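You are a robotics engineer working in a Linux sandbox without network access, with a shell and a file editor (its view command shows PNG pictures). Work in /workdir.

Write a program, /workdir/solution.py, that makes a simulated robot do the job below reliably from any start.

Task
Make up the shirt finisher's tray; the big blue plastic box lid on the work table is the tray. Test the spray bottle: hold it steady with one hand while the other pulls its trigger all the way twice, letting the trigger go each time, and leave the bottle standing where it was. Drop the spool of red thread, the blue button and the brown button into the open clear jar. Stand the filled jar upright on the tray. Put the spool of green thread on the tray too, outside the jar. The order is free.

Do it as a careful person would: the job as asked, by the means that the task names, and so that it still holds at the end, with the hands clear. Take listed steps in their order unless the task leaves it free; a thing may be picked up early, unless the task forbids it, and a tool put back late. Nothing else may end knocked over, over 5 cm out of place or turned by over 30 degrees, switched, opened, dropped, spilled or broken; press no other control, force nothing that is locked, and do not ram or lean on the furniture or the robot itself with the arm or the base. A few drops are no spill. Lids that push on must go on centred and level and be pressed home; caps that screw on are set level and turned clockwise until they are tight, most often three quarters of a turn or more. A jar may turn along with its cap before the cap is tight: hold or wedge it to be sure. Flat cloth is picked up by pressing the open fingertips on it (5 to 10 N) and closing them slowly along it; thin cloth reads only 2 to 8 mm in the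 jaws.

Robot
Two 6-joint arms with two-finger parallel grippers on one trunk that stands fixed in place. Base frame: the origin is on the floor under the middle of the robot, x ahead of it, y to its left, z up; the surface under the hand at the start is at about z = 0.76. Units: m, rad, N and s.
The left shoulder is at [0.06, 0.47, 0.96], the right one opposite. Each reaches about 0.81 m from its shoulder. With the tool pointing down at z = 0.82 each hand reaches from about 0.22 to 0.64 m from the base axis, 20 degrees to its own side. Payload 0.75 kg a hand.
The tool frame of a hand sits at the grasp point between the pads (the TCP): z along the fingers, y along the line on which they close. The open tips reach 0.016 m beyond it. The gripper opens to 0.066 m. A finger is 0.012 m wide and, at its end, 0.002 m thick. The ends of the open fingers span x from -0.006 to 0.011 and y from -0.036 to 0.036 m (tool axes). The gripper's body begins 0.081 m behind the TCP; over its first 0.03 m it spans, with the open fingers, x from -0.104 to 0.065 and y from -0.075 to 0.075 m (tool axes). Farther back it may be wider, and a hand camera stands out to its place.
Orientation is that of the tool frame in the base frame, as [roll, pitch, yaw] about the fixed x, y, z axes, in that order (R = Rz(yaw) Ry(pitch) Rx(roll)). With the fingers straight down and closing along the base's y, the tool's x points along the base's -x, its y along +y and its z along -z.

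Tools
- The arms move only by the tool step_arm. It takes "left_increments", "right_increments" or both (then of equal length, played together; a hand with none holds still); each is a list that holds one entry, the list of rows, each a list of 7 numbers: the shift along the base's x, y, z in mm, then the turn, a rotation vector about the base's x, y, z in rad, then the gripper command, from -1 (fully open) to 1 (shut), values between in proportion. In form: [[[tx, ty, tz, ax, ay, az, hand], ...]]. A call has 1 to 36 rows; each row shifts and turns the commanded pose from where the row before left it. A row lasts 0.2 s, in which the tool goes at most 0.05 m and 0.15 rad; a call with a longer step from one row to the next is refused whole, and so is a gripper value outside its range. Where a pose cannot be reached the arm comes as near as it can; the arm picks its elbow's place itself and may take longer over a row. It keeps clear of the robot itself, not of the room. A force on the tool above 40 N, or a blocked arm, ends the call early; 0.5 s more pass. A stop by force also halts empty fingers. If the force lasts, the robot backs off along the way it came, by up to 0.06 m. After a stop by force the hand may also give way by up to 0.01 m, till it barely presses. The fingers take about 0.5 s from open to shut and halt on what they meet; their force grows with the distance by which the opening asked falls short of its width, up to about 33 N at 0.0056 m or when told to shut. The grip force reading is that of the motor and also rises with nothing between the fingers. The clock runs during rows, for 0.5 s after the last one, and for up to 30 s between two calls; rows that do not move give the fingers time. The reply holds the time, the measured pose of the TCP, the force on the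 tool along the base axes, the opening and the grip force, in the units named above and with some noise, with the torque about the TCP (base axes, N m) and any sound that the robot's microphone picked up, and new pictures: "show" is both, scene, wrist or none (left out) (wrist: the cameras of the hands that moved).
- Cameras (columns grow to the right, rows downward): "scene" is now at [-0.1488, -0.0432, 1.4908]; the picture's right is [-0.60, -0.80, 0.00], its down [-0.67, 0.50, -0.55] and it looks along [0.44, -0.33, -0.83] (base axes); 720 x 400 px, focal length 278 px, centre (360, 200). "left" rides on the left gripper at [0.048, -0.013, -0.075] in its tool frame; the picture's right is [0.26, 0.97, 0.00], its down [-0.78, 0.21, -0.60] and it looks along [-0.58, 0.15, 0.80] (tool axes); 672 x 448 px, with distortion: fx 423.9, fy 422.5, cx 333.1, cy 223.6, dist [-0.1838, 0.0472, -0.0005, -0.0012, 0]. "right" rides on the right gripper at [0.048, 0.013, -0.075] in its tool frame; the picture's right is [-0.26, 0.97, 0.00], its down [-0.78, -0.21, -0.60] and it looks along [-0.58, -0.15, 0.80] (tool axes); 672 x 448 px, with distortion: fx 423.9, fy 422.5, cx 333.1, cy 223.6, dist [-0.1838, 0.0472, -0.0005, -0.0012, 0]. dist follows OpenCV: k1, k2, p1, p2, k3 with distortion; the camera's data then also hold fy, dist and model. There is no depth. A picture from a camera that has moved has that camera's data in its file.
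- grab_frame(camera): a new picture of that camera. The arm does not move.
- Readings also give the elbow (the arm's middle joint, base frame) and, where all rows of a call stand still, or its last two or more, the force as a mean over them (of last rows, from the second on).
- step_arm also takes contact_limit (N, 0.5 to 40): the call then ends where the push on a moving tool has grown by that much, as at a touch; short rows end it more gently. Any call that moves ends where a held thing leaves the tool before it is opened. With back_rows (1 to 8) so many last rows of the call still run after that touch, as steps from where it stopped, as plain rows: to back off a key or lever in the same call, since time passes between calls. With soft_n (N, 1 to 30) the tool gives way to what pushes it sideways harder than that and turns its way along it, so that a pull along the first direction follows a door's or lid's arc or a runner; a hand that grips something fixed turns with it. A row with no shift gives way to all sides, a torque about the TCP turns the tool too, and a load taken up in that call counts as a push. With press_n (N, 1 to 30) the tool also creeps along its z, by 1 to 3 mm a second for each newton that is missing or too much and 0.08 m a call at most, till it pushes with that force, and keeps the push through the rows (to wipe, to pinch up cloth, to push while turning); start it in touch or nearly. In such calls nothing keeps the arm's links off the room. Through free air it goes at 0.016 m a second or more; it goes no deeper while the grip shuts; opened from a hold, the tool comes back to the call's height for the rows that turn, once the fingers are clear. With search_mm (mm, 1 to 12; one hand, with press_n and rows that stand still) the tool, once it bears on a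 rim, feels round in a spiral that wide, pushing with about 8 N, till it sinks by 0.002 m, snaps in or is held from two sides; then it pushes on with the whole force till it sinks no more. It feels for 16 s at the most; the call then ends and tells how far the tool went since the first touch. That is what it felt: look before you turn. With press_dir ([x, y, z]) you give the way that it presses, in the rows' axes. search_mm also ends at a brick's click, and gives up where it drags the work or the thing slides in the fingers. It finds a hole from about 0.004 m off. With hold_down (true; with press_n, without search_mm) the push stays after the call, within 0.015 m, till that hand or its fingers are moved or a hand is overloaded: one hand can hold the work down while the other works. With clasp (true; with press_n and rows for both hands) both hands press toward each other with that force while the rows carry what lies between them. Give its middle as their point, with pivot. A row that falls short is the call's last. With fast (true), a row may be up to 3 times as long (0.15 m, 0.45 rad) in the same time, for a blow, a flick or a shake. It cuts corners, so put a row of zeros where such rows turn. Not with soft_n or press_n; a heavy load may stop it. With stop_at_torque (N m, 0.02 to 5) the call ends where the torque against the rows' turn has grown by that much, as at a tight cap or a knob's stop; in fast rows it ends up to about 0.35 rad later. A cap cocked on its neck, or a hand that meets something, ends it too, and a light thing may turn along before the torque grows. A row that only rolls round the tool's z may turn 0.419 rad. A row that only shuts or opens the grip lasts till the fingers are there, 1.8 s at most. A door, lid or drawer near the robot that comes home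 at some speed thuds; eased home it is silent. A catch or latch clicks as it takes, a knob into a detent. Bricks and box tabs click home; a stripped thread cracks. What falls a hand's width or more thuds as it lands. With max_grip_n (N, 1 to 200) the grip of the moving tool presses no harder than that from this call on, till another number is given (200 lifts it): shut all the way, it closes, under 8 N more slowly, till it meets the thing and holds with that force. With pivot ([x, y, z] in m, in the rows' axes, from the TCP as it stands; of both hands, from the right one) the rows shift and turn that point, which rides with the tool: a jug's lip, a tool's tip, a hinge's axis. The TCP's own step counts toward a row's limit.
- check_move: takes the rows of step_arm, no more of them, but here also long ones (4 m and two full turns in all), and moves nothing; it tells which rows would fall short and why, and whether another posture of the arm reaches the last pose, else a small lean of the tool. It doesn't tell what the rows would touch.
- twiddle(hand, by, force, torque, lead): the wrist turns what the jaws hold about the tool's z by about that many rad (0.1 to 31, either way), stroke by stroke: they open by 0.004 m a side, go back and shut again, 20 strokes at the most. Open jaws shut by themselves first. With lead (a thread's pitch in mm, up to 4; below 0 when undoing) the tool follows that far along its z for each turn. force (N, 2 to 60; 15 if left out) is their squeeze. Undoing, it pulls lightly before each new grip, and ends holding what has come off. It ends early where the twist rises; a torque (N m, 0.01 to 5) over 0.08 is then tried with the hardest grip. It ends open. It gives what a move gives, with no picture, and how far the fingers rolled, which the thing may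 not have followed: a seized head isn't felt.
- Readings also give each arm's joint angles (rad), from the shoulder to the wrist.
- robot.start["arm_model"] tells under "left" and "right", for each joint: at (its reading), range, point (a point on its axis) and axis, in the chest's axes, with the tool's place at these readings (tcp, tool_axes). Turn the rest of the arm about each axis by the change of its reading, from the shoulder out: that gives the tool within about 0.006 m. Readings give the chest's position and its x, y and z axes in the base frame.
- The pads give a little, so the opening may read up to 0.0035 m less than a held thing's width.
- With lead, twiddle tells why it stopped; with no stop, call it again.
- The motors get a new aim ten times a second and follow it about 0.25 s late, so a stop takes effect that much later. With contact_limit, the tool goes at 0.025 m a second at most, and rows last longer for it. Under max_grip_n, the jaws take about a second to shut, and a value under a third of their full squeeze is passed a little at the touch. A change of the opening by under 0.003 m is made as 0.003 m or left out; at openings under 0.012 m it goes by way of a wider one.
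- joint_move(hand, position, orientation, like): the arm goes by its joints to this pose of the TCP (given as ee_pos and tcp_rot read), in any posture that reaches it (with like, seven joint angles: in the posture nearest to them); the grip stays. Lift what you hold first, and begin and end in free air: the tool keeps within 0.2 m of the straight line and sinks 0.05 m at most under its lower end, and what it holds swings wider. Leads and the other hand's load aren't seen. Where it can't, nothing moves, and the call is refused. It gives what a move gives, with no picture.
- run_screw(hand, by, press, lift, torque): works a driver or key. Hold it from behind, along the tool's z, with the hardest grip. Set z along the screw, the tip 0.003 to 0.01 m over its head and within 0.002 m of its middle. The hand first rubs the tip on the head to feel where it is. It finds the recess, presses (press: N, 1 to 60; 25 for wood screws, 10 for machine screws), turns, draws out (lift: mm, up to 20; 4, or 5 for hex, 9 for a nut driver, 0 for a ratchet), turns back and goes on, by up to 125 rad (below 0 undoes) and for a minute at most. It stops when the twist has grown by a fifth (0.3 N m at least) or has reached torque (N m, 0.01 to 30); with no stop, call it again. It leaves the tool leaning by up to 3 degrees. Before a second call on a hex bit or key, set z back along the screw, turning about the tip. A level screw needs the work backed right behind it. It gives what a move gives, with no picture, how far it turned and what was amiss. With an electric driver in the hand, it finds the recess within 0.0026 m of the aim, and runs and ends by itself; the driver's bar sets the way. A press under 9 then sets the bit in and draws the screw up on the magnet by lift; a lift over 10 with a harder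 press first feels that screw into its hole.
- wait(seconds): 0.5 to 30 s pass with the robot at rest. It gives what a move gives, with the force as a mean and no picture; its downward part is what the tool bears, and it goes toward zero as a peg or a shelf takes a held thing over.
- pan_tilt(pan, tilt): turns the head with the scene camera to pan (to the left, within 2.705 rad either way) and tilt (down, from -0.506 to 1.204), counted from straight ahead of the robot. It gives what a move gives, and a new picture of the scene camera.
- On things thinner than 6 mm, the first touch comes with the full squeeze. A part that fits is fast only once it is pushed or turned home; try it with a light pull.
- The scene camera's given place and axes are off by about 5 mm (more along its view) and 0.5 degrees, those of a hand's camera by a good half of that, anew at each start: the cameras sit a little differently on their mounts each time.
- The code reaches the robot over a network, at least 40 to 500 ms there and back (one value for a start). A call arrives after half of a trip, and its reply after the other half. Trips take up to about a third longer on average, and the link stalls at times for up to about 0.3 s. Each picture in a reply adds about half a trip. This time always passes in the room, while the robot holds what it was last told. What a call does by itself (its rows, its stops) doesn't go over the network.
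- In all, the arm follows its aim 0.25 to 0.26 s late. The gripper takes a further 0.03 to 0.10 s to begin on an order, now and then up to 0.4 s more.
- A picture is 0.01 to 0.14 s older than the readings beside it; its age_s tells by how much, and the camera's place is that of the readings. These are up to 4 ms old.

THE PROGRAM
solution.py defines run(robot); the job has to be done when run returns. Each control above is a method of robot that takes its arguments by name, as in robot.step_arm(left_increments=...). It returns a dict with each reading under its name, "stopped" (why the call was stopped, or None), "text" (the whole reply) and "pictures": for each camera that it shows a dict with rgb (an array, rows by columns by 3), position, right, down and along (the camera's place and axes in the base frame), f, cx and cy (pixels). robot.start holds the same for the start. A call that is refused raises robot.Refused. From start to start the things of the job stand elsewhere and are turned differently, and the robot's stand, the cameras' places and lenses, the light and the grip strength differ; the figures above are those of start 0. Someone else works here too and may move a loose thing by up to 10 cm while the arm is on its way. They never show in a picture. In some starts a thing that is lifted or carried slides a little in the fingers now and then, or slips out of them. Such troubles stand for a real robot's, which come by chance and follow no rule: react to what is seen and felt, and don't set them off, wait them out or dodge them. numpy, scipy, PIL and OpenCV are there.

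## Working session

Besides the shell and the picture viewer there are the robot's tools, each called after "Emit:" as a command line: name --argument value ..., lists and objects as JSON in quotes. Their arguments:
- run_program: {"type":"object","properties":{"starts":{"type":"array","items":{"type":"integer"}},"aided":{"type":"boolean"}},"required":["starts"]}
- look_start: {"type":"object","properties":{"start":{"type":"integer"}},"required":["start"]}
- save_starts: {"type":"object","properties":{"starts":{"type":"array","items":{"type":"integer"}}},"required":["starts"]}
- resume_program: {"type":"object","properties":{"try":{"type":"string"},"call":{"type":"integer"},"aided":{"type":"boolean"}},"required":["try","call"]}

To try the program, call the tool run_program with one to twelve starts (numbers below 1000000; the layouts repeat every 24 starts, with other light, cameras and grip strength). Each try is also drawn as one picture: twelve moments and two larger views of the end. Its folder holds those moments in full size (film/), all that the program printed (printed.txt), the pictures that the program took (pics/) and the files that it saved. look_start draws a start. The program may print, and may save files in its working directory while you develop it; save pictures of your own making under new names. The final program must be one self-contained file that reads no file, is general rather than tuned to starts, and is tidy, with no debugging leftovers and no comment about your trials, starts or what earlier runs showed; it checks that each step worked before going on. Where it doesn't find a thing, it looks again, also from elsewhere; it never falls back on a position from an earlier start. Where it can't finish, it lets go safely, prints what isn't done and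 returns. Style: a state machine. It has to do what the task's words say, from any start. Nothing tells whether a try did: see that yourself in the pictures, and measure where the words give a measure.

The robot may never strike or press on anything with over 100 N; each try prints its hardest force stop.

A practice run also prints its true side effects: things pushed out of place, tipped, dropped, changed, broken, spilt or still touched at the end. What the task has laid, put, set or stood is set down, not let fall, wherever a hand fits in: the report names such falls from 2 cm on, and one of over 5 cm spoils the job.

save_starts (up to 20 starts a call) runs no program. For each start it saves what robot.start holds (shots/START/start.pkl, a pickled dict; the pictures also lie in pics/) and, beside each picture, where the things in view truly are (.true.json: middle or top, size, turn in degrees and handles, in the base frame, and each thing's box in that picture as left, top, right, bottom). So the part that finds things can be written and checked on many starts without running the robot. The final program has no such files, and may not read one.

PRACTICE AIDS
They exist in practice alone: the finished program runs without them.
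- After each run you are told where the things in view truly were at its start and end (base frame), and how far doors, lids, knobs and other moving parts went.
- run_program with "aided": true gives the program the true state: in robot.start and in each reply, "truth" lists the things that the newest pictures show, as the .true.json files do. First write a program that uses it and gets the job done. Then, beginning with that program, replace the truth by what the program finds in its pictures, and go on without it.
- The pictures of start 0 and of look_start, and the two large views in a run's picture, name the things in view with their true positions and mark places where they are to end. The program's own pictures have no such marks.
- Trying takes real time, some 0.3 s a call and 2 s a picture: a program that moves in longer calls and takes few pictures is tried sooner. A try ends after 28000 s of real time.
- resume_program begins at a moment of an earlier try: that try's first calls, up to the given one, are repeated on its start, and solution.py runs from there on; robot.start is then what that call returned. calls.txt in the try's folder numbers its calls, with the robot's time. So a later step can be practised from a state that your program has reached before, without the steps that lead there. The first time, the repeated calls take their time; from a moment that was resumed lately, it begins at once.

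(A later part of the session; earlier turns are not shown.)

```bash
cd /workdir; cat dev/p/3_view.py dev/p/4_things.py
```

```text
# ---------------------------------------------------------------- pictures and calibration

FOCAL, SIZE = 423.0, (780, 490)         # of the pictures, once they are rid of distortion
CENTRE = np.array(SIZE) / 2
FINGER_APEX = np.array([[0.0083, -0.0335, 0.0155], [0.0083, 0.0335, 0.0155]])
# Corners of the two convex parts of a finger, y counted from its pad.
FINGER_OUTLINE = [1e-3 * np.array(corners) for corners in (
    [[9, -1, 17], [-2, -1, 17], [9, 3, 17], [-2, 3, 17], [21, -1, -45], [-16, -1, -45], [21, 27, -45], [-16, 27, -45],
     [-22, -1, -70], [-22, 27, -70]],
    [[20, -1, -36], [20, 27, -36], [28, -1, -45], [28, 27, -45], [32, -1, -60], [32, 27, -60],
     [-16, -1, -60], [-16, 27, -60]])]


class View:
    """A hand camera's picture, with the camera's calibrated place."""

    def __init__(self, picture, arm, mask_partner=False):
        self.arm, self.reading, self.gap, self.load = arm, arm.reading, arm.gap, arm.load
        tcp, axes = forward(arm.side, arm.reading)
        u, _, v = np.linalg.svd(np.column_stack([picture[key] for key in ("right", "down", "along")]))
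        self.mount = (np.array(picture["position"]) - tcp) @ axes, axes.T @ u @ v
        lens = np.array([[picture["f"], 0, picture["cx"]], [0, picture.get("fy", picture["f"]), picture["cy"]], [0, 0, 1]])
        ideal = np.array([[FOCAL, 0, CENTRE[0]], [0, FOCAL, CENTRE[1]], [0, 0, 1]])
        maps = cv2.initUndistortRectifyMap(lens, np.array(picture.get("dist", [0] * 5), float), None, ideal,
                                           SIZE, cv2.CV_32FC1)
        raw = np.ascontiguousarray(picture["rgb"], np.uint8)
        self.rgb = cv2.remap(raw, *maps, cv2.INTER_CUBIC, borderMode=cv2.BORDER_REPLICATE)
        self.filled = cv2.erode(cv2.remap(np.ones(raw.shape[:2], np.uint8), *maps, cv2.INTER_NEAREST), np.ones((5, 5)),
                                borderValue=0)
        self.other_arm = mask_partner and arm_spheres(arm.partner.side, arm.partner.q, arm.partner.gap)
        self.maps = {}
        self.renew()

    def camera(self, errors):
        """Place and axes of the camera, in the tool frame and in the base frame, for these errors."""
        place, turned = corrected(self.mount, errors)
        tcp, axes = forward(self.arm.side, self.reading + errors[:6])
        return (place, turned), (tcp + axes @ place, axes @ turned)

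    def renew(self):
        """Applies the arm's calibration and marks the pixels that the robot itself leaves free."""
        in_tool, (self.position, self.axes) = self.camera(self.arm.errors)
        self.free = hand_window(self.filled, in_tool, self.gap, self.load)
        if self.other_arm:
            for centre, radius in zip((self.other_arm[0] - self.position) @ self.axes, self.other_arm[1]):
                if centre[2] > max(radius, 0.6 * np.hypot(*centre[:2])):
                    pixel = CENTRE + FOCAL * centre[:2] / centre[2]
                    size = FOCAL * radius * np.linalg.norm(centre) / centre[2] ** 2
                    cv2.circle(self.free, pixel.astype(int).tolist(), int(size), 0, -1)

    def unmasked(self):
        """The same view, with the fingers and their load not masked out."""
        view = copy.copy(self)
        view.free = self.filled
        return view

    def project(self, points):
        return project(points, self.position, self.axes)


def corrected(mount, errors):
    return mount[0] + errors[6:9], Rotation.from_rotvec(errors[9:]).as_matrix() @ mount[1]


def hand_window(frame, mount, gap, load):
    """The frame without the pixels that the fingers and their load cover."""
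    free = frame.copy()
    parts = [(part + [0, gap / 2, 0]) * [1, sign, 1] for part in FINGER_OUTLINE for sign in (-1, 1)]
    for part in filter(len, parts + [load]):
        cv2.fillConvexPoly(free, cv2.convexHull(project(part, *mount).astype(np.int32)), 0)
    return cv2.erode(free, np.ones((5, 5)))


def project(points, position, axes):
    local = (points - position) @ axes
    return CENTRE + FOCAL * local[..., :2] / np.maximum(local[..., 2:], 0.005)


def sample(image, pixels):
    pixels = pixels.astype(np.float32)
    return cv2.remap(image, pixels[..., 0], pixels[..., 1], cv2.INTER_LINEAR)


def rays(pixels):
    flat = (np.asarray(pixels, float) - CENTRE) / FOCAL
    return unit(np.concatenate([flat, np.ones_like(flat[..., :1])], -1))


def finger_apexes(views):
    """Pixels of the open fingers' outermost corners: they stay dark in all pictures of one hand."""
    bright = np.sort([view.rgb.max(2) for view in views], axis=0)[-2]
    expected = project(FINGER_APEX, *views[0].mount)
    dark = (cv2.GaussianBlur(bright, (0, 0), 1) < 0.5 * (40 + np.median(bright[:100]))).astype(np.uint8)
    dark = cv2.morphologyEx(dark, cv2.MORPH_OPEN, np.ones((3, 3)))
    pixels = np.argwhere(dark)[:, ::-1]
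    found = []
    for apex, other in (expected, expected[::-1]):
        near = pixels[np.linalg.norm(pixels - apex, axis=1) < 70]
        if not len(near):
            return None
        found.append(near[np.argmax(near @ [0.5 * np.sign(other[0] - apex[0]), -1])])
    return np.array(found, float)


def features(view):
    """Distinct spots of the picture as laid flat on the table: their places, rays and descriptions."""
    x, y = np.arange(0.1, 0.95, 0.001), np.arange(-0.7, 0.6, 0.001)
    grid = np.column_stack(combinations(x, y, TABLE + 0.02)).reshape(len(x), len(y), 3)
    mask = sample(view.free, view.project(grid)) * (np.linalg.norm(grid - view.position, axis=2) < 0.75)
    if not mask.any():
        return None
    shown = np.ix_(*(np.arange(some[0], some[-1] + 1) for some in map(np.flatnonzero, (mask.any(1), mask.any(0)))))
    grid, mask = grid[shown], mask[shown]
    flat = sample(cv2.cvtColor(view.rgb, cv2.COLOR_RGB2GRAY), view.project(grid))
    sift = cv2.SIFT_create(1500, contrastThreshold=0.008, enable_precise_upscale=True)
    points = {point.pt: point for point in sift.detect(flat, cv2.erode(mask, np.ones((9, 9))))}
    if len(points) < 10:
        return None
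    for point in points.values():
        point.angle = 0
    points, words = sift.compute(flat, list(points.values()))
    places = grid[0, 0] + 0.001 * np.array([[point.pt[1], point.pt[0], 0] for point in points])
    return places, rays(view.project(places)), np.sqrt(words / words.sum(1, keepdims=True))


def match_features(views):
    """Pairs of rays to the same spot: the two views' numbers and the two directions."""
    found = [(k, *some) for k, some in enumerate(map(features, views)) if some]
    pairs = []
    for (i, places_i, rays_i, words_i), (j, places_j, rays_j, words_j) in itertools.combinations(found, 2):
        if np.linalg.norm(views[i].position - views[j].position) > 0.03:
            likeness = words_i @ words_j.T * (cdist(places_i, places_j) < 0.08)
            best = likeness.argmax(1)
            second, first = np.sqrt(np.maximum(2 - 2 * np.partition(likeness, -2, axis=1)[:, -2:], 0)).T
            good = np.flatnonzero((first < np.minimum(0.8 * second, 0.45)) & (likeness.argmax(0)[best] == np.arange(len(best))))
            pairs += [(i, j, *rays_i[k], *rays_j[best[k]]) for k in good[np.argsort(first[good] / second[good])[:40]]]
    pairs = np.reshape(pairs, (-1, 8))
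    return pairs[:, 0].astype(int), pairs[:, 1].astype(int), pairs[:, 2:5], pairs[:, 5:]


def calibrate(arms, views, matches, marks=()):
    """Fits the joint offsets and camera mounts so that all pictures agree; returns how many matches do.

    marks holds, for spots of known height, that height and the (view, pixel) sightings.
    """
    spread = np.tile([0.02, 0.007, 0.007, 0.03, 0.03, 0.03] + [0.004] * 3 + [0.004] * 3, (len(arms), 1))
    own = [[view for view in views if view.arm is arm and view.gap > FULL_GAP - 0.001] for arm in arms]
    apexes = [finger_apexes(some) if len(some) > 2 else None for some in own]
    first, second, first_rays, second_rays = matches

    def misses(x):
        errors = dict(zip(arms, x.reshape(spread.shape) * spread))
        cameras = {view: view.camera(errors[view.arm]) for view in views}
        positions, axes = (np.array([cameras[view][1][k] for view in views]) for k in (0, 1))
        a = np.einsum("nij,nj->ni", axes[first], first_rays)
        b = np.einsum("nij,nj->ni", axes[second], second_rays)
        baseline = unit(positions[second] - positions[first])
        across_a, across_b = np.cross(baseline, a), np.cross(baseline, b)
        epipolar = FOCAL * (across_a * b).sum(1) / np.sqrt((across_a ** 2 + across_b ** 2).sum(1) + 1e-9)
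        rest = [np.zeros(0)]
        for some, apex in zip(own, apexes):
            if apex is not None:
                rest.append((project(FINGER_APEX, *cameras[some[0]][0]) - apex).ravel())
        for z, sightings in marks:
            spots = []
            for view, pixel in sightings:
                position, turned = cameras[view][1]
                direction = turned @ rays(pixel)
                spots.append((position + direction * (z - position[2]) / direction[2])[:2])
            rest.append(2000 * (spots - np.mean(spots, axis=0)).ravel())
        return epipolar, np.concatenate(rest)

    x = (np.array([arm.errors for arm in arms]) / spread).ravel()
    for scale in (7, 4, 2.5, 1.5, 1) if marks else (30, 20, 12, 7, 4, 2.5, 1.5, 1, 1):
        epipolar, rest = misses(x)
        weights = 0.7 / scale / (1 + (epipolar / scale) ** 2)
        rest_weights = 1 / np.sqrt(1 + (rest / (2 * scale)) ** 2)

        def residuals(trial):
            epipolar, rest = misses(trial)
            return np.r_[weights * epipolar, rest_weights * rest, trial]

        x = least_squares(residuals, x, max_nfev=3).x
    for arm, errors in zip(arms, x.reshape(spread.shape) * spread):
        arm.target = arm.target + (errors - arm.errors)[:6]
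        arm.errors = errors
    for view in views:
        view.renew()
    return int((np.abs(misses(x)[0]) < 1).sum())


# ---------------------------------------------------------------- the things and how they are found

TRAY_HALF, TRAY_CORNER, TRAY_TOP, TRAY_FLOOR = np.array([0.14, 0.18]), 0.05, 0.023, 0.019
SPOOL_HEIGHT, JAR_HEIGHT = 0.043, 0.132
RADIUS = {"jar": 0.035, "spool": 0.014, "button": 0.011}
TRIGGER_PIVOT, TRIGGER_TRAVEL = np.array([0.0345, 0, 0.233]), np.radians(20)


def lathe(*rings):
    """Corners of a round part, from (height, radius) pairs in mm."""
    circle = heading(np.linspace(0, 2 * np.pi, 32, endpoint=False))
    return 1e-3 * np.vstack([radius * circle + height * UP for height, radius in rings])


def slab(width, *corners):
    """Corners of a flat part, from its width and its (x, z) outline in mm."""
    return 1e-3 * np.array([[x, y, z] for x, z in corners for y in (-width / 2, width / 2)])


def spool(thread, flange, thickness):
    top = 1000 * SPOOL_HEIGHT
    return [(lathe((0, 14), (thickness, 14)), flange), (lathe((thickness, 12), (top - thickness, 12)), thread),
            (lathe((top - thickness, 14), (top, 14)), flange)]


def tray_slab():
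    corners = lathe((1, 1000 * TRAY_CORNER), (1000 * TRAY_TOP, 1000 * TRAY_CORNER))
    return corners + np.sign(corners + 1e-9) * np.r_[TRAY_HALF - TRAY_CORNER, 0]


# Convex parts of each thing, with their colours. The spray bottle's nozzle points along its x.
SHAPES = {
    "tray": [(tray_slab(), "blue")],
    "bottle": [(lathe((0, 32), (100, 34), (130, 34), (155, 30), (163, 28), (171, 22), (178, 17)), "clear"),
               (lathe((185, 18), (204, 18)), "navy"),
               (slab(23.5, (-30, 222), (-21, 243), (-7, 251.5), (46, 251.5), (46, 233), (10, 233)), "plain"),
               (slab(23.5, (-30, 222), (-23, 218), (12, 218), (18, 233)), "plain"),
               (lathe((46, 7.2), (59, 7.2))[:, ::-1] + 0.2415 * UP, "navy"),
               (slab(11, (31, 233), (41, 233), (42, 205), (36, 205)), "trigger"),
               (slab(11, (36, 205), (42, 205), (50, 184), (46, 182)), "trigger")],
    "jar": [(lathe((0, 31), (6, 35), (101, 35), (104, 24)), "clear"),
            (lathe((104, 22.5), (133, 24)), "clear"), (lathe((133, 23.5)), "clear")],
    "red spool": spool("red", "plain", 2),
    "green spool": spool("green", "wood", 6),
    "blue button": [(lathe((2, 11), (3.5, 11)), "blue")],
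    "brown button": [(lathe((2, 11), (3.5, 11)), "brown")],
}
NAMES = list(SHAPES)
SHAPES["sprayer"] = SHAPES["bottle"][1:]
# The colour that gives each thing away, its height and the width of its patch.
TELLTALES = {"tray": ("blue", 0.02, 0.28), "bottle": ("navy", 0.194, 0.034),
             "red spool": ("red", 0.018, 0.022), "green spool": ("green", 0.018, 0.022),
             "blue button": ("blue", 0.003, 0.02), "brown button": ("brown", 0.003, 0.02)}
# Edge strength and share of the right colour from which on a thing counts as seen.
LEAST_MATCH = {"tray": (1.15, 0.1), "bottle": (0.78, 0.2), "sprayer": (0.7, 0.3), "jar": (0.7, 0.0),
               "spool": (0.8, 0.1), "button": (1.0, 0.1)}


class Thing:
    """A thing of the job: place is the spot under its middle, on what it stands on. If it lies on its side,
    its top points toward yaw."""

    def __init__(self, name, place, yaw=0.0, lying=False):
        self.name, self.place, self.yaw, self.lying = name, np.array(place, float), yaw, lying
        self.kind, self.toppled = name.split()[-1], lying and name == "jar"
        self.length = max(corners[:, 2].max() for corners, _ in SHAPES[name])
        self.height = 2 * RADIUS[self.kind] if lying else self.length
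        self.reach = self.length / 2 if lying else {"tray": 0.18, "bottle": 0.06, "jar": 0.035}.get(self.kind, 0.02)
        self.match = self.edge = self.colour = self.shown = 0.0

    def moved(self, shift=(0, 0, 0), turn=0.0):
        return Thing(self.name, self.place + shift, self.yaw + turn, self.lying)

    def parts(self):
        axes, origin = spin(2, self.yaw), self.place
        if self.lying:
            axes = axes @ spin(1, np.pi / 2)
            origin = origin + (self.height * UP - self.length * axes[:, 2]) / 2
        return [(origin + corners @ axes.T, colour) for corners, colour in SHAPES[self.name]]

    def blocks(self):
        def part(low, high, radius, half=(0, 0), ahead=0.0):
            return block(self.place + ahead * heading(self.yaw), self.place[2] + np.array([low, high]), half, radius, self.yaw)

        if self.kind == "tray":
            return [part(0, TRAY_TOP, TRAY_CORNER, TRAY_HALF - TRAY_CORNER)]
        if self.kind == "bottle":
            return [part(0, 0.13, 0.035), part(0.13, 0.168, 0.032), part(0.168, 0.22, 0.02),
                    part(0.216, 0.252, 0.011, (0.036, 0), 0.014), part(0.181, 0.22, 0.007, (0.003, 0), 0.041)]
        if self.lying:
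            return [part(0, self.height, 0, (self.length / 2, self.height / 2))]
        if self.kind == "jar":
            return [part(0, 0.103, RADIUS["jar"]), part(0.103, JAR_HEIGHT, 0.0235)]
        return [part(0, self.height, RADIUS[self.kind])]


class Sprayer(Thing):
    """The top of the spray bottle. It may lean sideways and nod, and its trigger may be pulled, each by an angle."""

    def __init__(self, place, yaw, lean=0.0, nod=0.0, pull=0.0):
        super().__init__("sprayer", place, yaw)
        self.lean, self.nod, self.pull = lean, nod, pull
        self.pivot = self.place + spin(2, yaw) @ TRIGGER_PIVOT

    def moved(self, shift=(0, 0, 0), turn=0.0, lean=0.0, nod=0.0, pull=0.0):
        return Sprayer(self.place + shift, self.yaw + turn, self.lean + lean, self.nod + nod, self.pull + pull)

    def parts(self):
        axes = spin(2, self.yaw) @ spin(0, self.lean) @ spin(1, self.nod)
        return [(self.pivot + (corners - TRIGGER_PIVOT) @ (axes @ spin(1, self.pull * (colour == "trigger"))).T, colour)
                for corners, colour in SHAPES["sprayer"]]


def ramp(value, low, high):
    return np.clip((value - low) / (high - low), 0, 1)


def colouring(view, colour, pixels):
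    """How much the picture has of this colour at these pixels, from 0 to 1."""
    colour = "navy" if colour == "trigger" else colour
    if colour not in view.maps:
        red, green, blue = np.moveaxis(np.log(cv2.GaussianBlur(view.rgb, (0, 0), 0.8).astype(np.float32) + 8), 2, 0)
        warm, yellow = red - green, green - blue
        share = {
            "blue": lambda: ramp(-warm - yellow, 0.2, 0.55) * ramp(-warm, 0.03, 0.15),
            "navy": lambda: ramp(-yellow, 0.2, 0.45) * ramp(-warm / np.maximum(-yellow, 0.1), 0.5, 0.3),
            "red": lambda: ramp(warm, 0.35, 0.7) * ramp(yellow, 0.35, 0.15),
            "green": lambda: ramp(-warm, 0.03, 0.2) * ramp(yellow, 0.15, 0.4),
            "wood": lambda: ramp(warm, 0.05, 0.15) * ramp(yellow, 0.2, 0.35),
            "brown": lambda: ramp(warm, 0.12, 0.28) * ramp(yellow, 0.05, 0.15) * ramp(green, 5.1, 4.8),
        }[colour]()
        view.maps[colour] = np.rint(255 * share).astype(np.uint8)
    return sample(view.maps[colour], pixels) / np.float32(255)


def edge_strength(view, pixels, normals, blur):
    """How much more the picture changes along the normals at these pixels than across them."""
    if blur not in view.maps:
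        smooth = cv2.GaussianBlur(view.rgb.astype(np.float32), (0, 0), blur)
        x, y = (cv2.Sobel(smooth, cv2.CV_32F, *order, scale=blur / 8) for order in ((1, 0), (0, 1)))
        products = np.dstack([(x * x).mean(2), (x * y).mean(2), (y * y).mean(2)])
        view.maps[blur] = np.rint(8 * products.clip(-4000, 4000)).astype(np.int16)
    xx, xy, yy = np.moveaxis(sample(view.maps[blur], pixels) / np.float32(8), 2, 0)
    along = xx * normals[:, 0] ** 2 + 2 * xy * normals[:, 0] * normals[:, 1] + yy * normals[:, 1] ** 2
    edge = np.sqrt(np.maximum(along, 0)) - np.sqrt(np.maximum(xx + yy - along, 0))
    return np.sign(edge) * np.log1p(np.abs(edge) / 1.5)


def outline(thing, view, others=(), spacing=4.0):
    """Spots on the edges that the view should show, the edges' outward normals and their parts' colours."""
    parts = [(corners, colour, True) for corners, colour in thing.parts()]
    parts += [(*part, False) for other in others for part in other.parts()]
    parts.sort(key=lambda part: np.linalg.norm(part[0].mean(0) - view.position))
    spots, normals, colours, covers = [np.zeros((0, 3))], [np.zeros((0, 2))], [], []
    for corners, colour, wanted in parts:
        if ((corners - view.position) @ view.axes[:, 2]).min() < 0.02:
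            continue
        pixels = view.project(corners)
        hull = cv2.convexHull(pixels.astype(np.float32), returnPoints=False).ravel()
        sides = pixels[np.roll(hull, -1)] - pixels[hull]
        outward = unit(sides[:, ::-1] * [1, -1])
        if wanted:
            lengths = np.linalg.norm(sides, axis=1)
            at = np.linspace(0, lengths.sum(), int(np.clip(lengths.sum() / spacing, 8, 120)), endpoint=False)
            side = np.searchsorted(np.cumsum(lengths), at, side="right")
            share = 1 - (np.cumsum(lengths)[side] - at) / lengths[side]
            edge = corners[hull[side]] + share[:, None] * (corners[np.roll(hull, -1)[side]] - corners[hull[side]])
            inner = view.project(edge) - 1.5 * outward[side]
            seen = np.ones(len(edge), bool)
            for cover_normals, cover_levels in covers:
                seen &= (inner @ cover_normals.T > cover_levels).any(1)
            spots.append(edge[seen])
            normals.append(outward[side][seen])
            colours += [colour] * seen.sum()
        if colour != "clear" or not wanted:
            covers.append((outward, (outward * pixels[hull]).sum(1)))
    return np.vstack(spots), np.vstack(normals), np.array(colours)


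def agreement(thing, view, steps, others=(), blur=0.9, spacing=4.0):
    """For each step (x, y, z, turn) of the thing: how many of its edge spots are in sight, how strong the
    picture's edges are there, how many should and do have their part's colour, and which share is in sight."""
    spots, normals, colours = outline(thing, view, others, spacing)
    sums = np.zeros((5, len(steps)))
    if not len(spots):
        return sums
    arms = spots - thing.place
    moved = spots + steps[:, None, :3] + steps[:, 3, None, None] * np.cross(UP, arms)
    pixels = view.project(moved)
    free = sample(view.free, pixels)
    sums[0], sums[1], sums[4] = free.sum(1), (free * edge_strength(view, pixels, normals, blur)).sum(1), free.mean(1)
    for colour in set(colours) - {"clear", "plain"}:
        some = colours == colour
        sums[2] += free[:, some].sum(1)
        sums[3] += (free[:, some] * colouring(view, colour, pixels[:, some] - 2.2 * normals[some])).sum(1)
    return sums


def align(thing, views, span, count, others=(), turn=0.0, blur=0.9, spacing=4.0, plane=LEVEL):
    """The thing at the best of count by count places within span (and of some turns within turn)."""
    offsets = np.linspace(-span, span, count)
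    a, b, turns = combinations(offsets, offsets, np.linspace(-turn, turn, 7) if turn else [0.0])
    steps = np.c_[np.c_[a, b] @ plane, turns]
    seen, edges, due, coloured, shown = sum(agreement(thing, view, steps, others, blur, spacing) for view in views)
    edge, colour = edges / (seen + 10), coloured / (due + 5)
    best = np.argmax(edge + colour)
    found = thing.moved(steps[best, :3], turns[best])
    found.edge, found.colour, found.shown = edge[best], colour[best], shown[best]
    found.match = (found.edge + found.colour) * min(found.shown, 1.0)
    return found


def refine(thing, views, span, others=(), plane=LEVEL):
    """The thing at its best place near the given one, in the plane of two directions."""
    pixel = min(np.linalg.norm(view.position - thing.place) for view in views) / FOCAL
    turning = thing.lying or thing.kind in ("bottle", "tray")
    while span > 0.4 * pixel:
        step = max(min(span / 4, 3 * pixel), span / 12)
        turn = 1.5 * span / thing.reach if turning else 0.0
        thing = align(thing, views, span, 2 * int(np.ceil(span / step)) + 1, others, turn,
                      blur=2.0 if step > 1.5 * pixel else 0.9, plane=plane)
        span = min(span / 2.5, 1.3 * step)
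    return thing


def fit_sprayer(sprayer, view):
    """The sprayer, with the angle of its trigger, that agrees best with a picture from close by."""
    def misfit(steps):
        pixels = view.project(spots + np.einsum("kn,kij->nij", steps, motions))
        inside, outside = (colouring(view, "navy", pixels + side * blur * normals) for side in (-2, 2))
        match = edge_strength(view, pixels, normals, blur) + (inside - outside) * (colours != "plain")
        free = sample(view.free, pixels)
        return -(free * match).sum(1) / (free.sum(1) + 10)

    for blur, share in ((2.5, 1), (1.5, 0.4)):
        spots, normals, colours = outline(sprayer, view, spacing=6.0)
        lean, nod = np.cross(spin(2, sprayer.yaw).T[:2, None], spots - sprayer.pivot)
        motions = np.array([*np.repeat(np.eye(3)[:, None], len(spots), 1), np.cross(UP, spots - sprayer.place),
                            lean, nod, nod * (colours == "trigger")[:, None]])
        spans = share * np.array([0.007, 0.007, 0.007, 0.2, 0.08, 0.08, 0.15])
        step = differential_evolution(misfit, np.c_[-spans, spans], strategy="randtobest1bin", maxiter=120, popsize=20,
                                      tol=0.002, recombination=0.9, seed=0, polish=False, updating="deferred", vectorized=True).x
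        sprayer = sprayer.moved(step[:3], *step[3:])
    return sprayer


def colour_peaks(name, views, low, high, count):
    """The places between low and high where the views best agree on a patch of the thing's colour."""
    colour, height, width = TELLTALES[name]
    cell = min(0.01, width / 8)
    x, y = (np.arange(a - width, b + width, cell) for a, b in zip(low, high))
    grid = np.column_stack(combinations(x, y, TABLE + height)).reshape(len(x), len(y), 3)
    total, seen = np.zeros((2, len(x), len(y)), np.float32)
    for view in views:
        pixels = view.project(grid)
        free = sample(view.free, pixels)
        total += free * colouring(view, colour, pixels)
        seen += free
    if name == "tray":
        score = cv2.blur((total - 0.35 * seen) / (seen + 0.2), (2 * TRAY_HALF[::-1] / cell).astype(int).tolist())
    else:
        share = total / (seen + 0.5)
        score = cv2.GaussianBlur(share, (0, 0), 0.3 * width / cell) - cv2.GaussianBlur(share, (0, 0), width / cell)
    inside = ((grid[..., :2] >= low) & (grid[..., :2] <= high)).all(-1)
    peaks = (score == cv2.dilate(score, np.ones((7, 7)))) & (score > 0.03) & inside
    return [np.r_[spot[:2], TABLE] for spot in grid[peaks][np.argsort(-score[peaks])[:count]]]


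def tray_overhang(tray, place):
    """How far a place lies outside of the tray's edge (inside: below zero)."""
    return float(distances(np.r_[place[:2], TABLE], [np.r_[tray.blocks()[0][:2], -1, 2, tray.blocks()[0][4:]]]))


def convincing(thing):
    edge, colour = LEAST_MATCH[thing.kind]
    return thing.edge >= edge and thing.colour >= colour


def in_sight(thing, view, others=()):
    """The share of the thing's edges that the view shows."""
    return agreement(thing, view, np.zeros((1, 4)), others)[0, 0] / max(len(outline(thing, view)[0]), 1)


def search(name, views, low, high, known, toppled=False):
    """The thing's likeliest pose between low and high, or None. known holds the other things;
    toppled asks for the jar on its side."""
    others = [thing for thing in known.values() if thing.name not in (name, "tray")]
    if name == "jar":
        places = np.column_stack(combinations(*(np.arange(a + 0.02, b + 0.02, 0.04) for a, b in zip(low, high)), TABLE))
        span, count = 0.02, 11
    elif name == "tray":
        places, span, count = colour_peaks(name, views, low, high, 2), 0.04, 13
    elif name == "bottle":
        places, span, count = colour_peaks(name, views, low, high, 4), 0.025, 13
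    else:
        places, span, count = colour_peaks(name, views, low, high, 3), 0.01, 7
    poses = {"bottle": [(yaw, False) for yaw in np.arange(16) * np.pi / 8],
             "jar": [(yaw, toppled) for yaw in np.arange(16 if toppled else 1) * np.pi / 8],
             "tray": [(yaw, False) for yaw in np.arange(-4, 4) * np.pi / 8],
             "spool": [(0.0, False)] + [(yaw, True) for yaw in np.arange(8) * np.pi / 8]}
    guesses, turn = [], 0.17 * (toppled or name in ("bottle", "tray"))
    for place in places:
        if name != "tray" and "tray" in known and tray_overhang(known["tray"], place) < -0.01:
            place = place + TRAY_FLOOR * UP
        near = [view for view in views if np.abs(view.project(place + 0.05 * UP) - CENTRE).max() < 450]
        for yaw, lying in poses.get(name.split()[-1], [(0.0, False)]) if near else []:
            guesses.append(align(Thing(name, place, yaw, lying), near, span, count, turn=turn, blur=2.0, spacing=8.0))
    if name != "tray":
        guesses = [guess for guess in guesses
                   if all(np.linalg.norm((guess.place - other.place)[:2]) > 0.8 * min(other.reach + guess.reach, 0.07) - 0.016
                          for other in others)]
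    guesses.sort(key=lambda guess: -guess.match)
    found = [refine(guess, views, span / 2, others) for guess in guesses[:4]]
    least_shown = {"jar": 1.3, "tray": 0.6}.get(name, 0.9)
    found = [thing for thing in found if convincing(thing) and thing.shown > least_shown]
    return max(found, key=lambda thing: thing.match, default=None)


def landmarks(things, views):
    """The tops of the buttons, the standing spools and the bottle: their heights and where each view shows them."""
    marks = []
    for thing in things:
        height = {"button": 0.003, "spool": 0.7 * SPOOL_HEIGHT, "bottle": 0.22}.get(thing.kind)
        if height and not thing.lying:
            others = [other for other in things if other is not thing and other.name != "tray"]
            mark = Sprayer(thing.place, thing.yaw) if thing.kind == "bottle" else thing
            seen = [(view, refine(mark, [view], 0.012, others)) for view in views if in_sight(mark, view, others) > 0.85]
            sightings = [(view, view.project(found.place + height * UP)) for view, found in seen if convincing(found)]
            if len(sightings) > 2:
                marks.append((thing.place[2] + height, sightings))
    return marks
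```

```bash
cd /workdir; cat dev/p/5_plan.py
```

```text
# ---------------------------------------------------------------- planning moves

MARGIN = 0.025                          # kept between the arms and everything else on their way
JOINT_WEIGHTS = np.array([1, 1, 0.8, 0.35, 0.4, 0.25])
PARKED = {side: np.array([-0.1 * mirror, -0.55, 1.85, 0, 1.55, 0]) for side, mirror in MIRROR.items()}
# The joint angles of postures for looking. With a straighter elbow, friction alone nears the force limit.
LOOKING_LOW, LOOKING_HIGH = np.array([-1.6, -0.7, 0.85, -1.4, 0.45, -2.9]), np.array([1.6, 1.15, 2.85, 1.4, 2.05, 2.9])
WORK_LOW, WORK_HIGH = np.array([0.21, -0.62]), np.array([0.72, 0.16])     # where things are looked for
LAUNDRY_FROM_TRAY = 0.29                # this far left of the tray's middle the free part of the table ends


class Planner:
    """Moves the arms round what is known to stand on the table."""

    def __init__(self, robot):
        self.arms = [Arm(robot, "right"), Arm(robot, "left")]
        self.arms[0].partner, self.arms[1].partner = self.arms[::-1]
        self.things = {}
        self.random = np.random.default_rng(0)

    def obstacles(self):
        """Blocks by name. Until the things are known, the whole table counts as taken."""
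        blocks = {"table": [block((0, 0), (0, TABLE), (2, 2))],
                  "robot": [block((-0.2, 0), (0, 0.835), (0.378, 0.7)), block((-0.25, 0), (0, 1.6), (0.3, 0.2))]
                  + [block(shoulder, (0, 1.02), corner=0.075) for shoulder in SHOULDER.values()]}
        if not all(name in self.things for name in ("bottle", "jar", "tray")):
            blocks["unknown"] = [block((1.2, 0), (0, 1.015), (1, 2))]
            return blocks
        edge = max(thing.place[1] + thing.reach for thing in self.things.values()) + 0.05
        blocks["laundry"] = [block((1.2, edge + 1), (0, 0.83), (1, 1)), block((1.2, edge + 1.22), (0, 0.94), (1, 1))]
        carried = [arm.carried for arm in self.arms]
        blocks.update({name: thing.blocks() for name, thing in self.things.items() if thing not in carried})
        if "bottle" in blocks:
            blocks["trigger"] = [blocks["bottle"].pop()]
        return blocks

    def clearance(self, arm, q, gap=None, load=None, touching=(), partner=None):
        """Least distance of the arm from all obstacles; its fingers and load may meet those in touching."""
        gap, load = arm.gap if gap is None else gap, arm.load if load is None else load
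        blocks = self.obstacles()
        other = arm_spheres(arm.partner.side, *(partner or (arm.partner.q, arm.partner.gap)))
        centres, radii = arm_spheres(arm.side, np.reshape(q, (-1, 6)), gap, load)
        near = np.linalg.norm(np.clip(other[0], centres.min((0, 1)), centres.max((0, 1))) - other[0], axis=1) < 0.16
        blocks["partner"] = [block(c, (c[2], c[2]), skin=r) for c, r in zip(other[0][near], other[1][near])]
        front = len(load) + 2 * len(FINGER)
        everything = sum(blocks.values(), [])
        untouched = sum((some for name, some in blocks.items() if name not in touching), [])
        least = [np.minimum((distances(part[:, :front], untouched) - radii[:front]).min(1),
                            (distances(part[:, front:], everything) - radii[front:]).min(1))
                 for part in np.array_split(centres, 1 + len(centres) // 300)]
        return np.concatenate(least).reshape(np.shape(q)[:-1])

    def find_route(self, arm, ends, tolls, joints, weights, samples, touching=()):
        """A route from the first of the ends to one of the others, by way of sampled states, and that goal's
        number. joints turns states into joint angles."""
        end_room = self.clearance(arm, joints(ends), touching=touching) - 0.002

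        def roomy(states):
            q = joints(states)
            good = reachable(q)
            needed = np.minimum(MARGIN, (end_room + 0.04 * cdist(states * weights, ends * weights)).min(1))
            if good.any():
                good[good] = self.clearance(arm, q[good], touching=touching) >= needed[good]
            return good

        def passable(a, b):
            states = between(a, b, 2 + np.linalg.norm((b - a) * weights) / 0.025)
            return np.abs(np.diff(joints(states), axis=0)).max() < 0.3 and roomy(states).all()

        for states in itertools.chain([ends[:0]], samples):
            nodes = np.vstack([ends, states[roomy(states)][:450]])
            route = shortest_route(nodes, tolls, weights, passable)
            if route:
                return nodes[route], route[-1] - 1
        raise Failure(f"no free route for the {arm.side} arm")

    def travel(self, arm, goal):
        """Takes the arm through free air to these joint angles."""
        def samples():
            for count, spread in ((200, 0.3), (900, 0.5), (900, 0.9)):
                along = arm.q + self.random.uniform(-0.3, 1.3, (count, 1)).clip(0, 1) * (goal - arm.q)
                scatter = (self.random.normal(size=(count, 6)) - [0, 1, 0, 0, 0, 0]) * self.random.uniform(0, spread, (count, 1))
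                states = np.clip(along + scatter, JOINT_LOW, JOINT_HIGH)
                yield states[np.abs(states[:, 4]) > STRAIGHT_WRIST]

        arm.relax()
        route, _ = self.find_route(arm, np.array([arm.q, goal]), [0.0], lambda q: q, JOINT_WEIGHTS, samples())
        for q in route[1:]:
            arm.swing(q)

    def carry(self, arm, tcps, axes, tolls, climb):
        """Takes what the arm holds, as low as possible, to above one of these poses, and returns its number.
        The hand ends higher by climb. Only a spool may lean to and fro on the way."""
        def joints(states):
            return arm.solve(states[:, :3], pointing(states[:, 3], states[:, 4]))

        def samples():
            for rise, lean in ((0, 0), (0, 0.7), (0.04, 0.7), (0.1, 0.7), (0.16, 0.7), (0.24, 0.7)):
                spread = [0.13, 0.13, 0, 0.9, lean * (arm.carried.kind == "spool")]
                some = ends[self.random.integers(1, len(ends), 2500)]
                along = ends[0] + self.random.uniform(-0.2, 1.2, (2500, 1)).clip(0, 1) * (some - ends[0])
                scatter = self.random.normal(size=(2500, 5)) * self.random.uniform(0, 1, (2500, 1)) * spread
                up = np.array([0, 0, rise, 0, 0])
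                yield np.vstack([ends + share * up for share in (0.3, 0.6, 1) if rise] + [along + scatter + up])

        arm.relax()
        position, now = forward(arm.side, arm.target)
        start = np.r_[position, yaw_of(now), tilt_of(now)]
        goals = np.c_[tcps[:, :2], np.full(len(tcps), position[2] + climb), yaw_of(axes), tilt_of(axes)]
        usable = np.flatnonzero(reachable(joints(goals)))
        if not len(usable):
            raise Failure("there is no place to set it down")
        ends = np.vstack([start, goals[usable]])
        swings = np.linspace(arm.target, joints(ends[1:]), 12)      # which way round the joints can turn the tool
        ends[1:, 3] = np.unwrap(yaw_of(forward(arm.side, swings)[1]), axis=0)[-1]
        route, goal = self.find_route(arm, ends, tolls[usable], joints, np.array([2, 2, 4, 0.2, 0.4]), samples(),
                                      ("table",) if climb or arm.carried.kind == "bottle" else ("table", "tray"))
        for a, b in zip(route, route[1:]):
            count = 2 + max(np.linalg.norm(b[:3] - a[:3]) / 0.014, np.linalg.norm(b[3:] - a[3:]) / 0.06)
            arm.follow(joints(a + eased(count)[:, None] * (b - a)))
        return usable[goal]

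    def park(self, arm):
        if np.abs(arm.q - PARKED[arm.side]).max() > 0.1:
            self.travel(arm, PARKED[arm.side])

    @staticmethod
    def effort(arm, q):
        """How far the arm is from these postures."""
        return np.linalg.norm(np.nan_to_num(q - arm.q) * JOINT_WEIGHTS, axis=-1)

    def rate(self, arm, tcp, axes, offsets, bend, gap, touching, partner=None):
        """For tool poses that each come with a chain of offsets: the joint angles, and how well they serve."""
        q = inverse(arm.side, np.array([tcp + offset for offset in offsets]), axes, bend)
        good = reachable(q).all(0) & (np.abs(np.diff(np.nan_to_num(q), axis=0)).max((0, 2)) < 0.7)
        merit = np.full(len(good), -np.inf)
        if good.any():
            some = q[:, good]
            partner = partner or (PARKED[arm.partner.side], FULL_GAP)
            room = self.clearance(arm, some, gap, NO_LOAD, touching, partner).min(0)
            strain = (3 * np.maximum(0.6 - np.abs(some[..., 4]), 0) + 3 * np.maximum(0.9 - some[..., 2], 0)
                      + 2 * np.maximum(np.abs(some[..., [3, 5]]) - 2.4, 0).sum(-1) + 0.1 * np.abs(some[..., 3])).max(0)
            merit[good] = np.where(room > 0.004, 14 * np.sqrt(np.clip(room, 0, 0.022)) - strain, -np.inf)
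        return q, merit

    def vantages(self, arm, spot, distance, slant, partner=None, count=3000):
        """Free postures from which the camera sees the spot above the fingers."""
        lean, side, yaw = self.random.uniform([slant[0], -np.pi, -np.pi], [slant[1], np.pi, np.pi], (count, 3)).T
        sight = arm.mount[1] @ rays(CENTRE - [0, 125])
        upright = Rotation.align_vectors([-UP], [sight])[0].as_matrix()
        axes = spin(2, side) @ spin(1, lean) @ spin(2, yaw) @ upright
        cameras = spot - self.random.uniform(*distance, (count, 1)) * (axes @ sight)
        q = inverse(arm.side, cameras - axes @ arm.mount[0], axes, 1)
        q = q[((q > LOOKING_LOW) & (q < LOOKING_HIGH)).all(1)]
        return q[self.clearance(arm, q, partner=partner) > MARGIN + 0.005] if len(q) else q

    def survey(self, arm, spots, earlier=()):
        """One picture of each spot, in postures that differ as much as possible."""
        self.park(arm.partner)
        chosen = []
        taken = [view.reading for view in earlier if view.arm is arm] or [arm.q]
        weights = np.array([2, 2, 2, 1, 1.5, 0.5])
        for spot in spots:
            q = self.vantages(arm, np.r_[spot, TABLE + 0.04], (0.32, 0.46), (0.3, 0.7))
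            if len(q):
                chosen.append(q[cdist(q * weights, np.array(taken + chosen) * weights).min(1).argmax()])
        views = []
        while chosen:
            self.travel(arm, chosen.pop(self.effort(arm, np.array(chosen)).argmin()))
            views.append(arm.photograph())
        return views

    def others(self, name):
        """The things that stand on the table or on the tray, but for the one of this name."""
        carried = [arm.carried for arm in self.arms]
        return [thing for thing in self.things.values() if thing.name not in (name, "tray") and thing not in carried]

    def screened(self, thing, cameras, margin):
        """Whether other things come within margin of the line from this one to cameras at these places."""
        middle = thing.place + thing.height / 2 * UP
        screens = sum((other.blocks() for other in self.others(thing.name) if other.kind != "button"), [block((0, 0), (0, 0))])
        return distances(middle + np.linspace(0, 1, 24)[:, None] * (cameras[:, None] - middle), screens).min(1) < margin

    def look(self, things, earlier, distance=(0.3, 0.45), slant=(0.2, 0.7)):
        """A picture that shows as many of the things as possible, from elsewhere than the earlier ones."""
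        marks = np.array([[thing.place, thing.place + thing.height * UP] for thing in things])
        middle = marks.mean((0, 1))
        best = -np.inf, None, None
        for arm in self.arms:
            partner = PARKED[arm.partner.side], FULL_GAP
            q = np.vstack([self.vantages(arm, spot, distance, slant, partner, 700)
                           for spot in (middle, marks[0].mean(0))])
            if not len(q):
                continue
            tcp, axes = forward(arm.side, q)
            cameras = tcp + axes @ arm.mount[0]
            pixels = project(marks.reshape(1, -1, 3), cameras[:, None], axes @ arm.mount[1])
            window = cv2.erode(hand_window(arm.frame, arm.mount, arm.gap, NO_LOAD), np.ones((45, 45)), borderValue=0)
            shown = sample(window, pixels).reshape(len(q), -1, 2).min(2)
            merit = sum(shown[:, k] * np.where(self.screened(thing, cameras, 0.01), 0.4, 1) for k, thing in enumerate(things))
            merit -= 0.35 * (self.effort(arm, q) + self.effort(arm.partner, partner[0]))
            if earlier:
                merit += 5 * np.minimum(cdist(cameras, [view.position for view in earlier]).min(1), 0.15)
            if merit.max() > best[0]:
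                best = merit.max(), arm, q[merit.argmax()]
        _, arm, q = best
        if arm is None:
            raise Failure("no place to look from")
        self.park(arm.partner)
        self.travel(arm, q)
        return arm.photograph()
```

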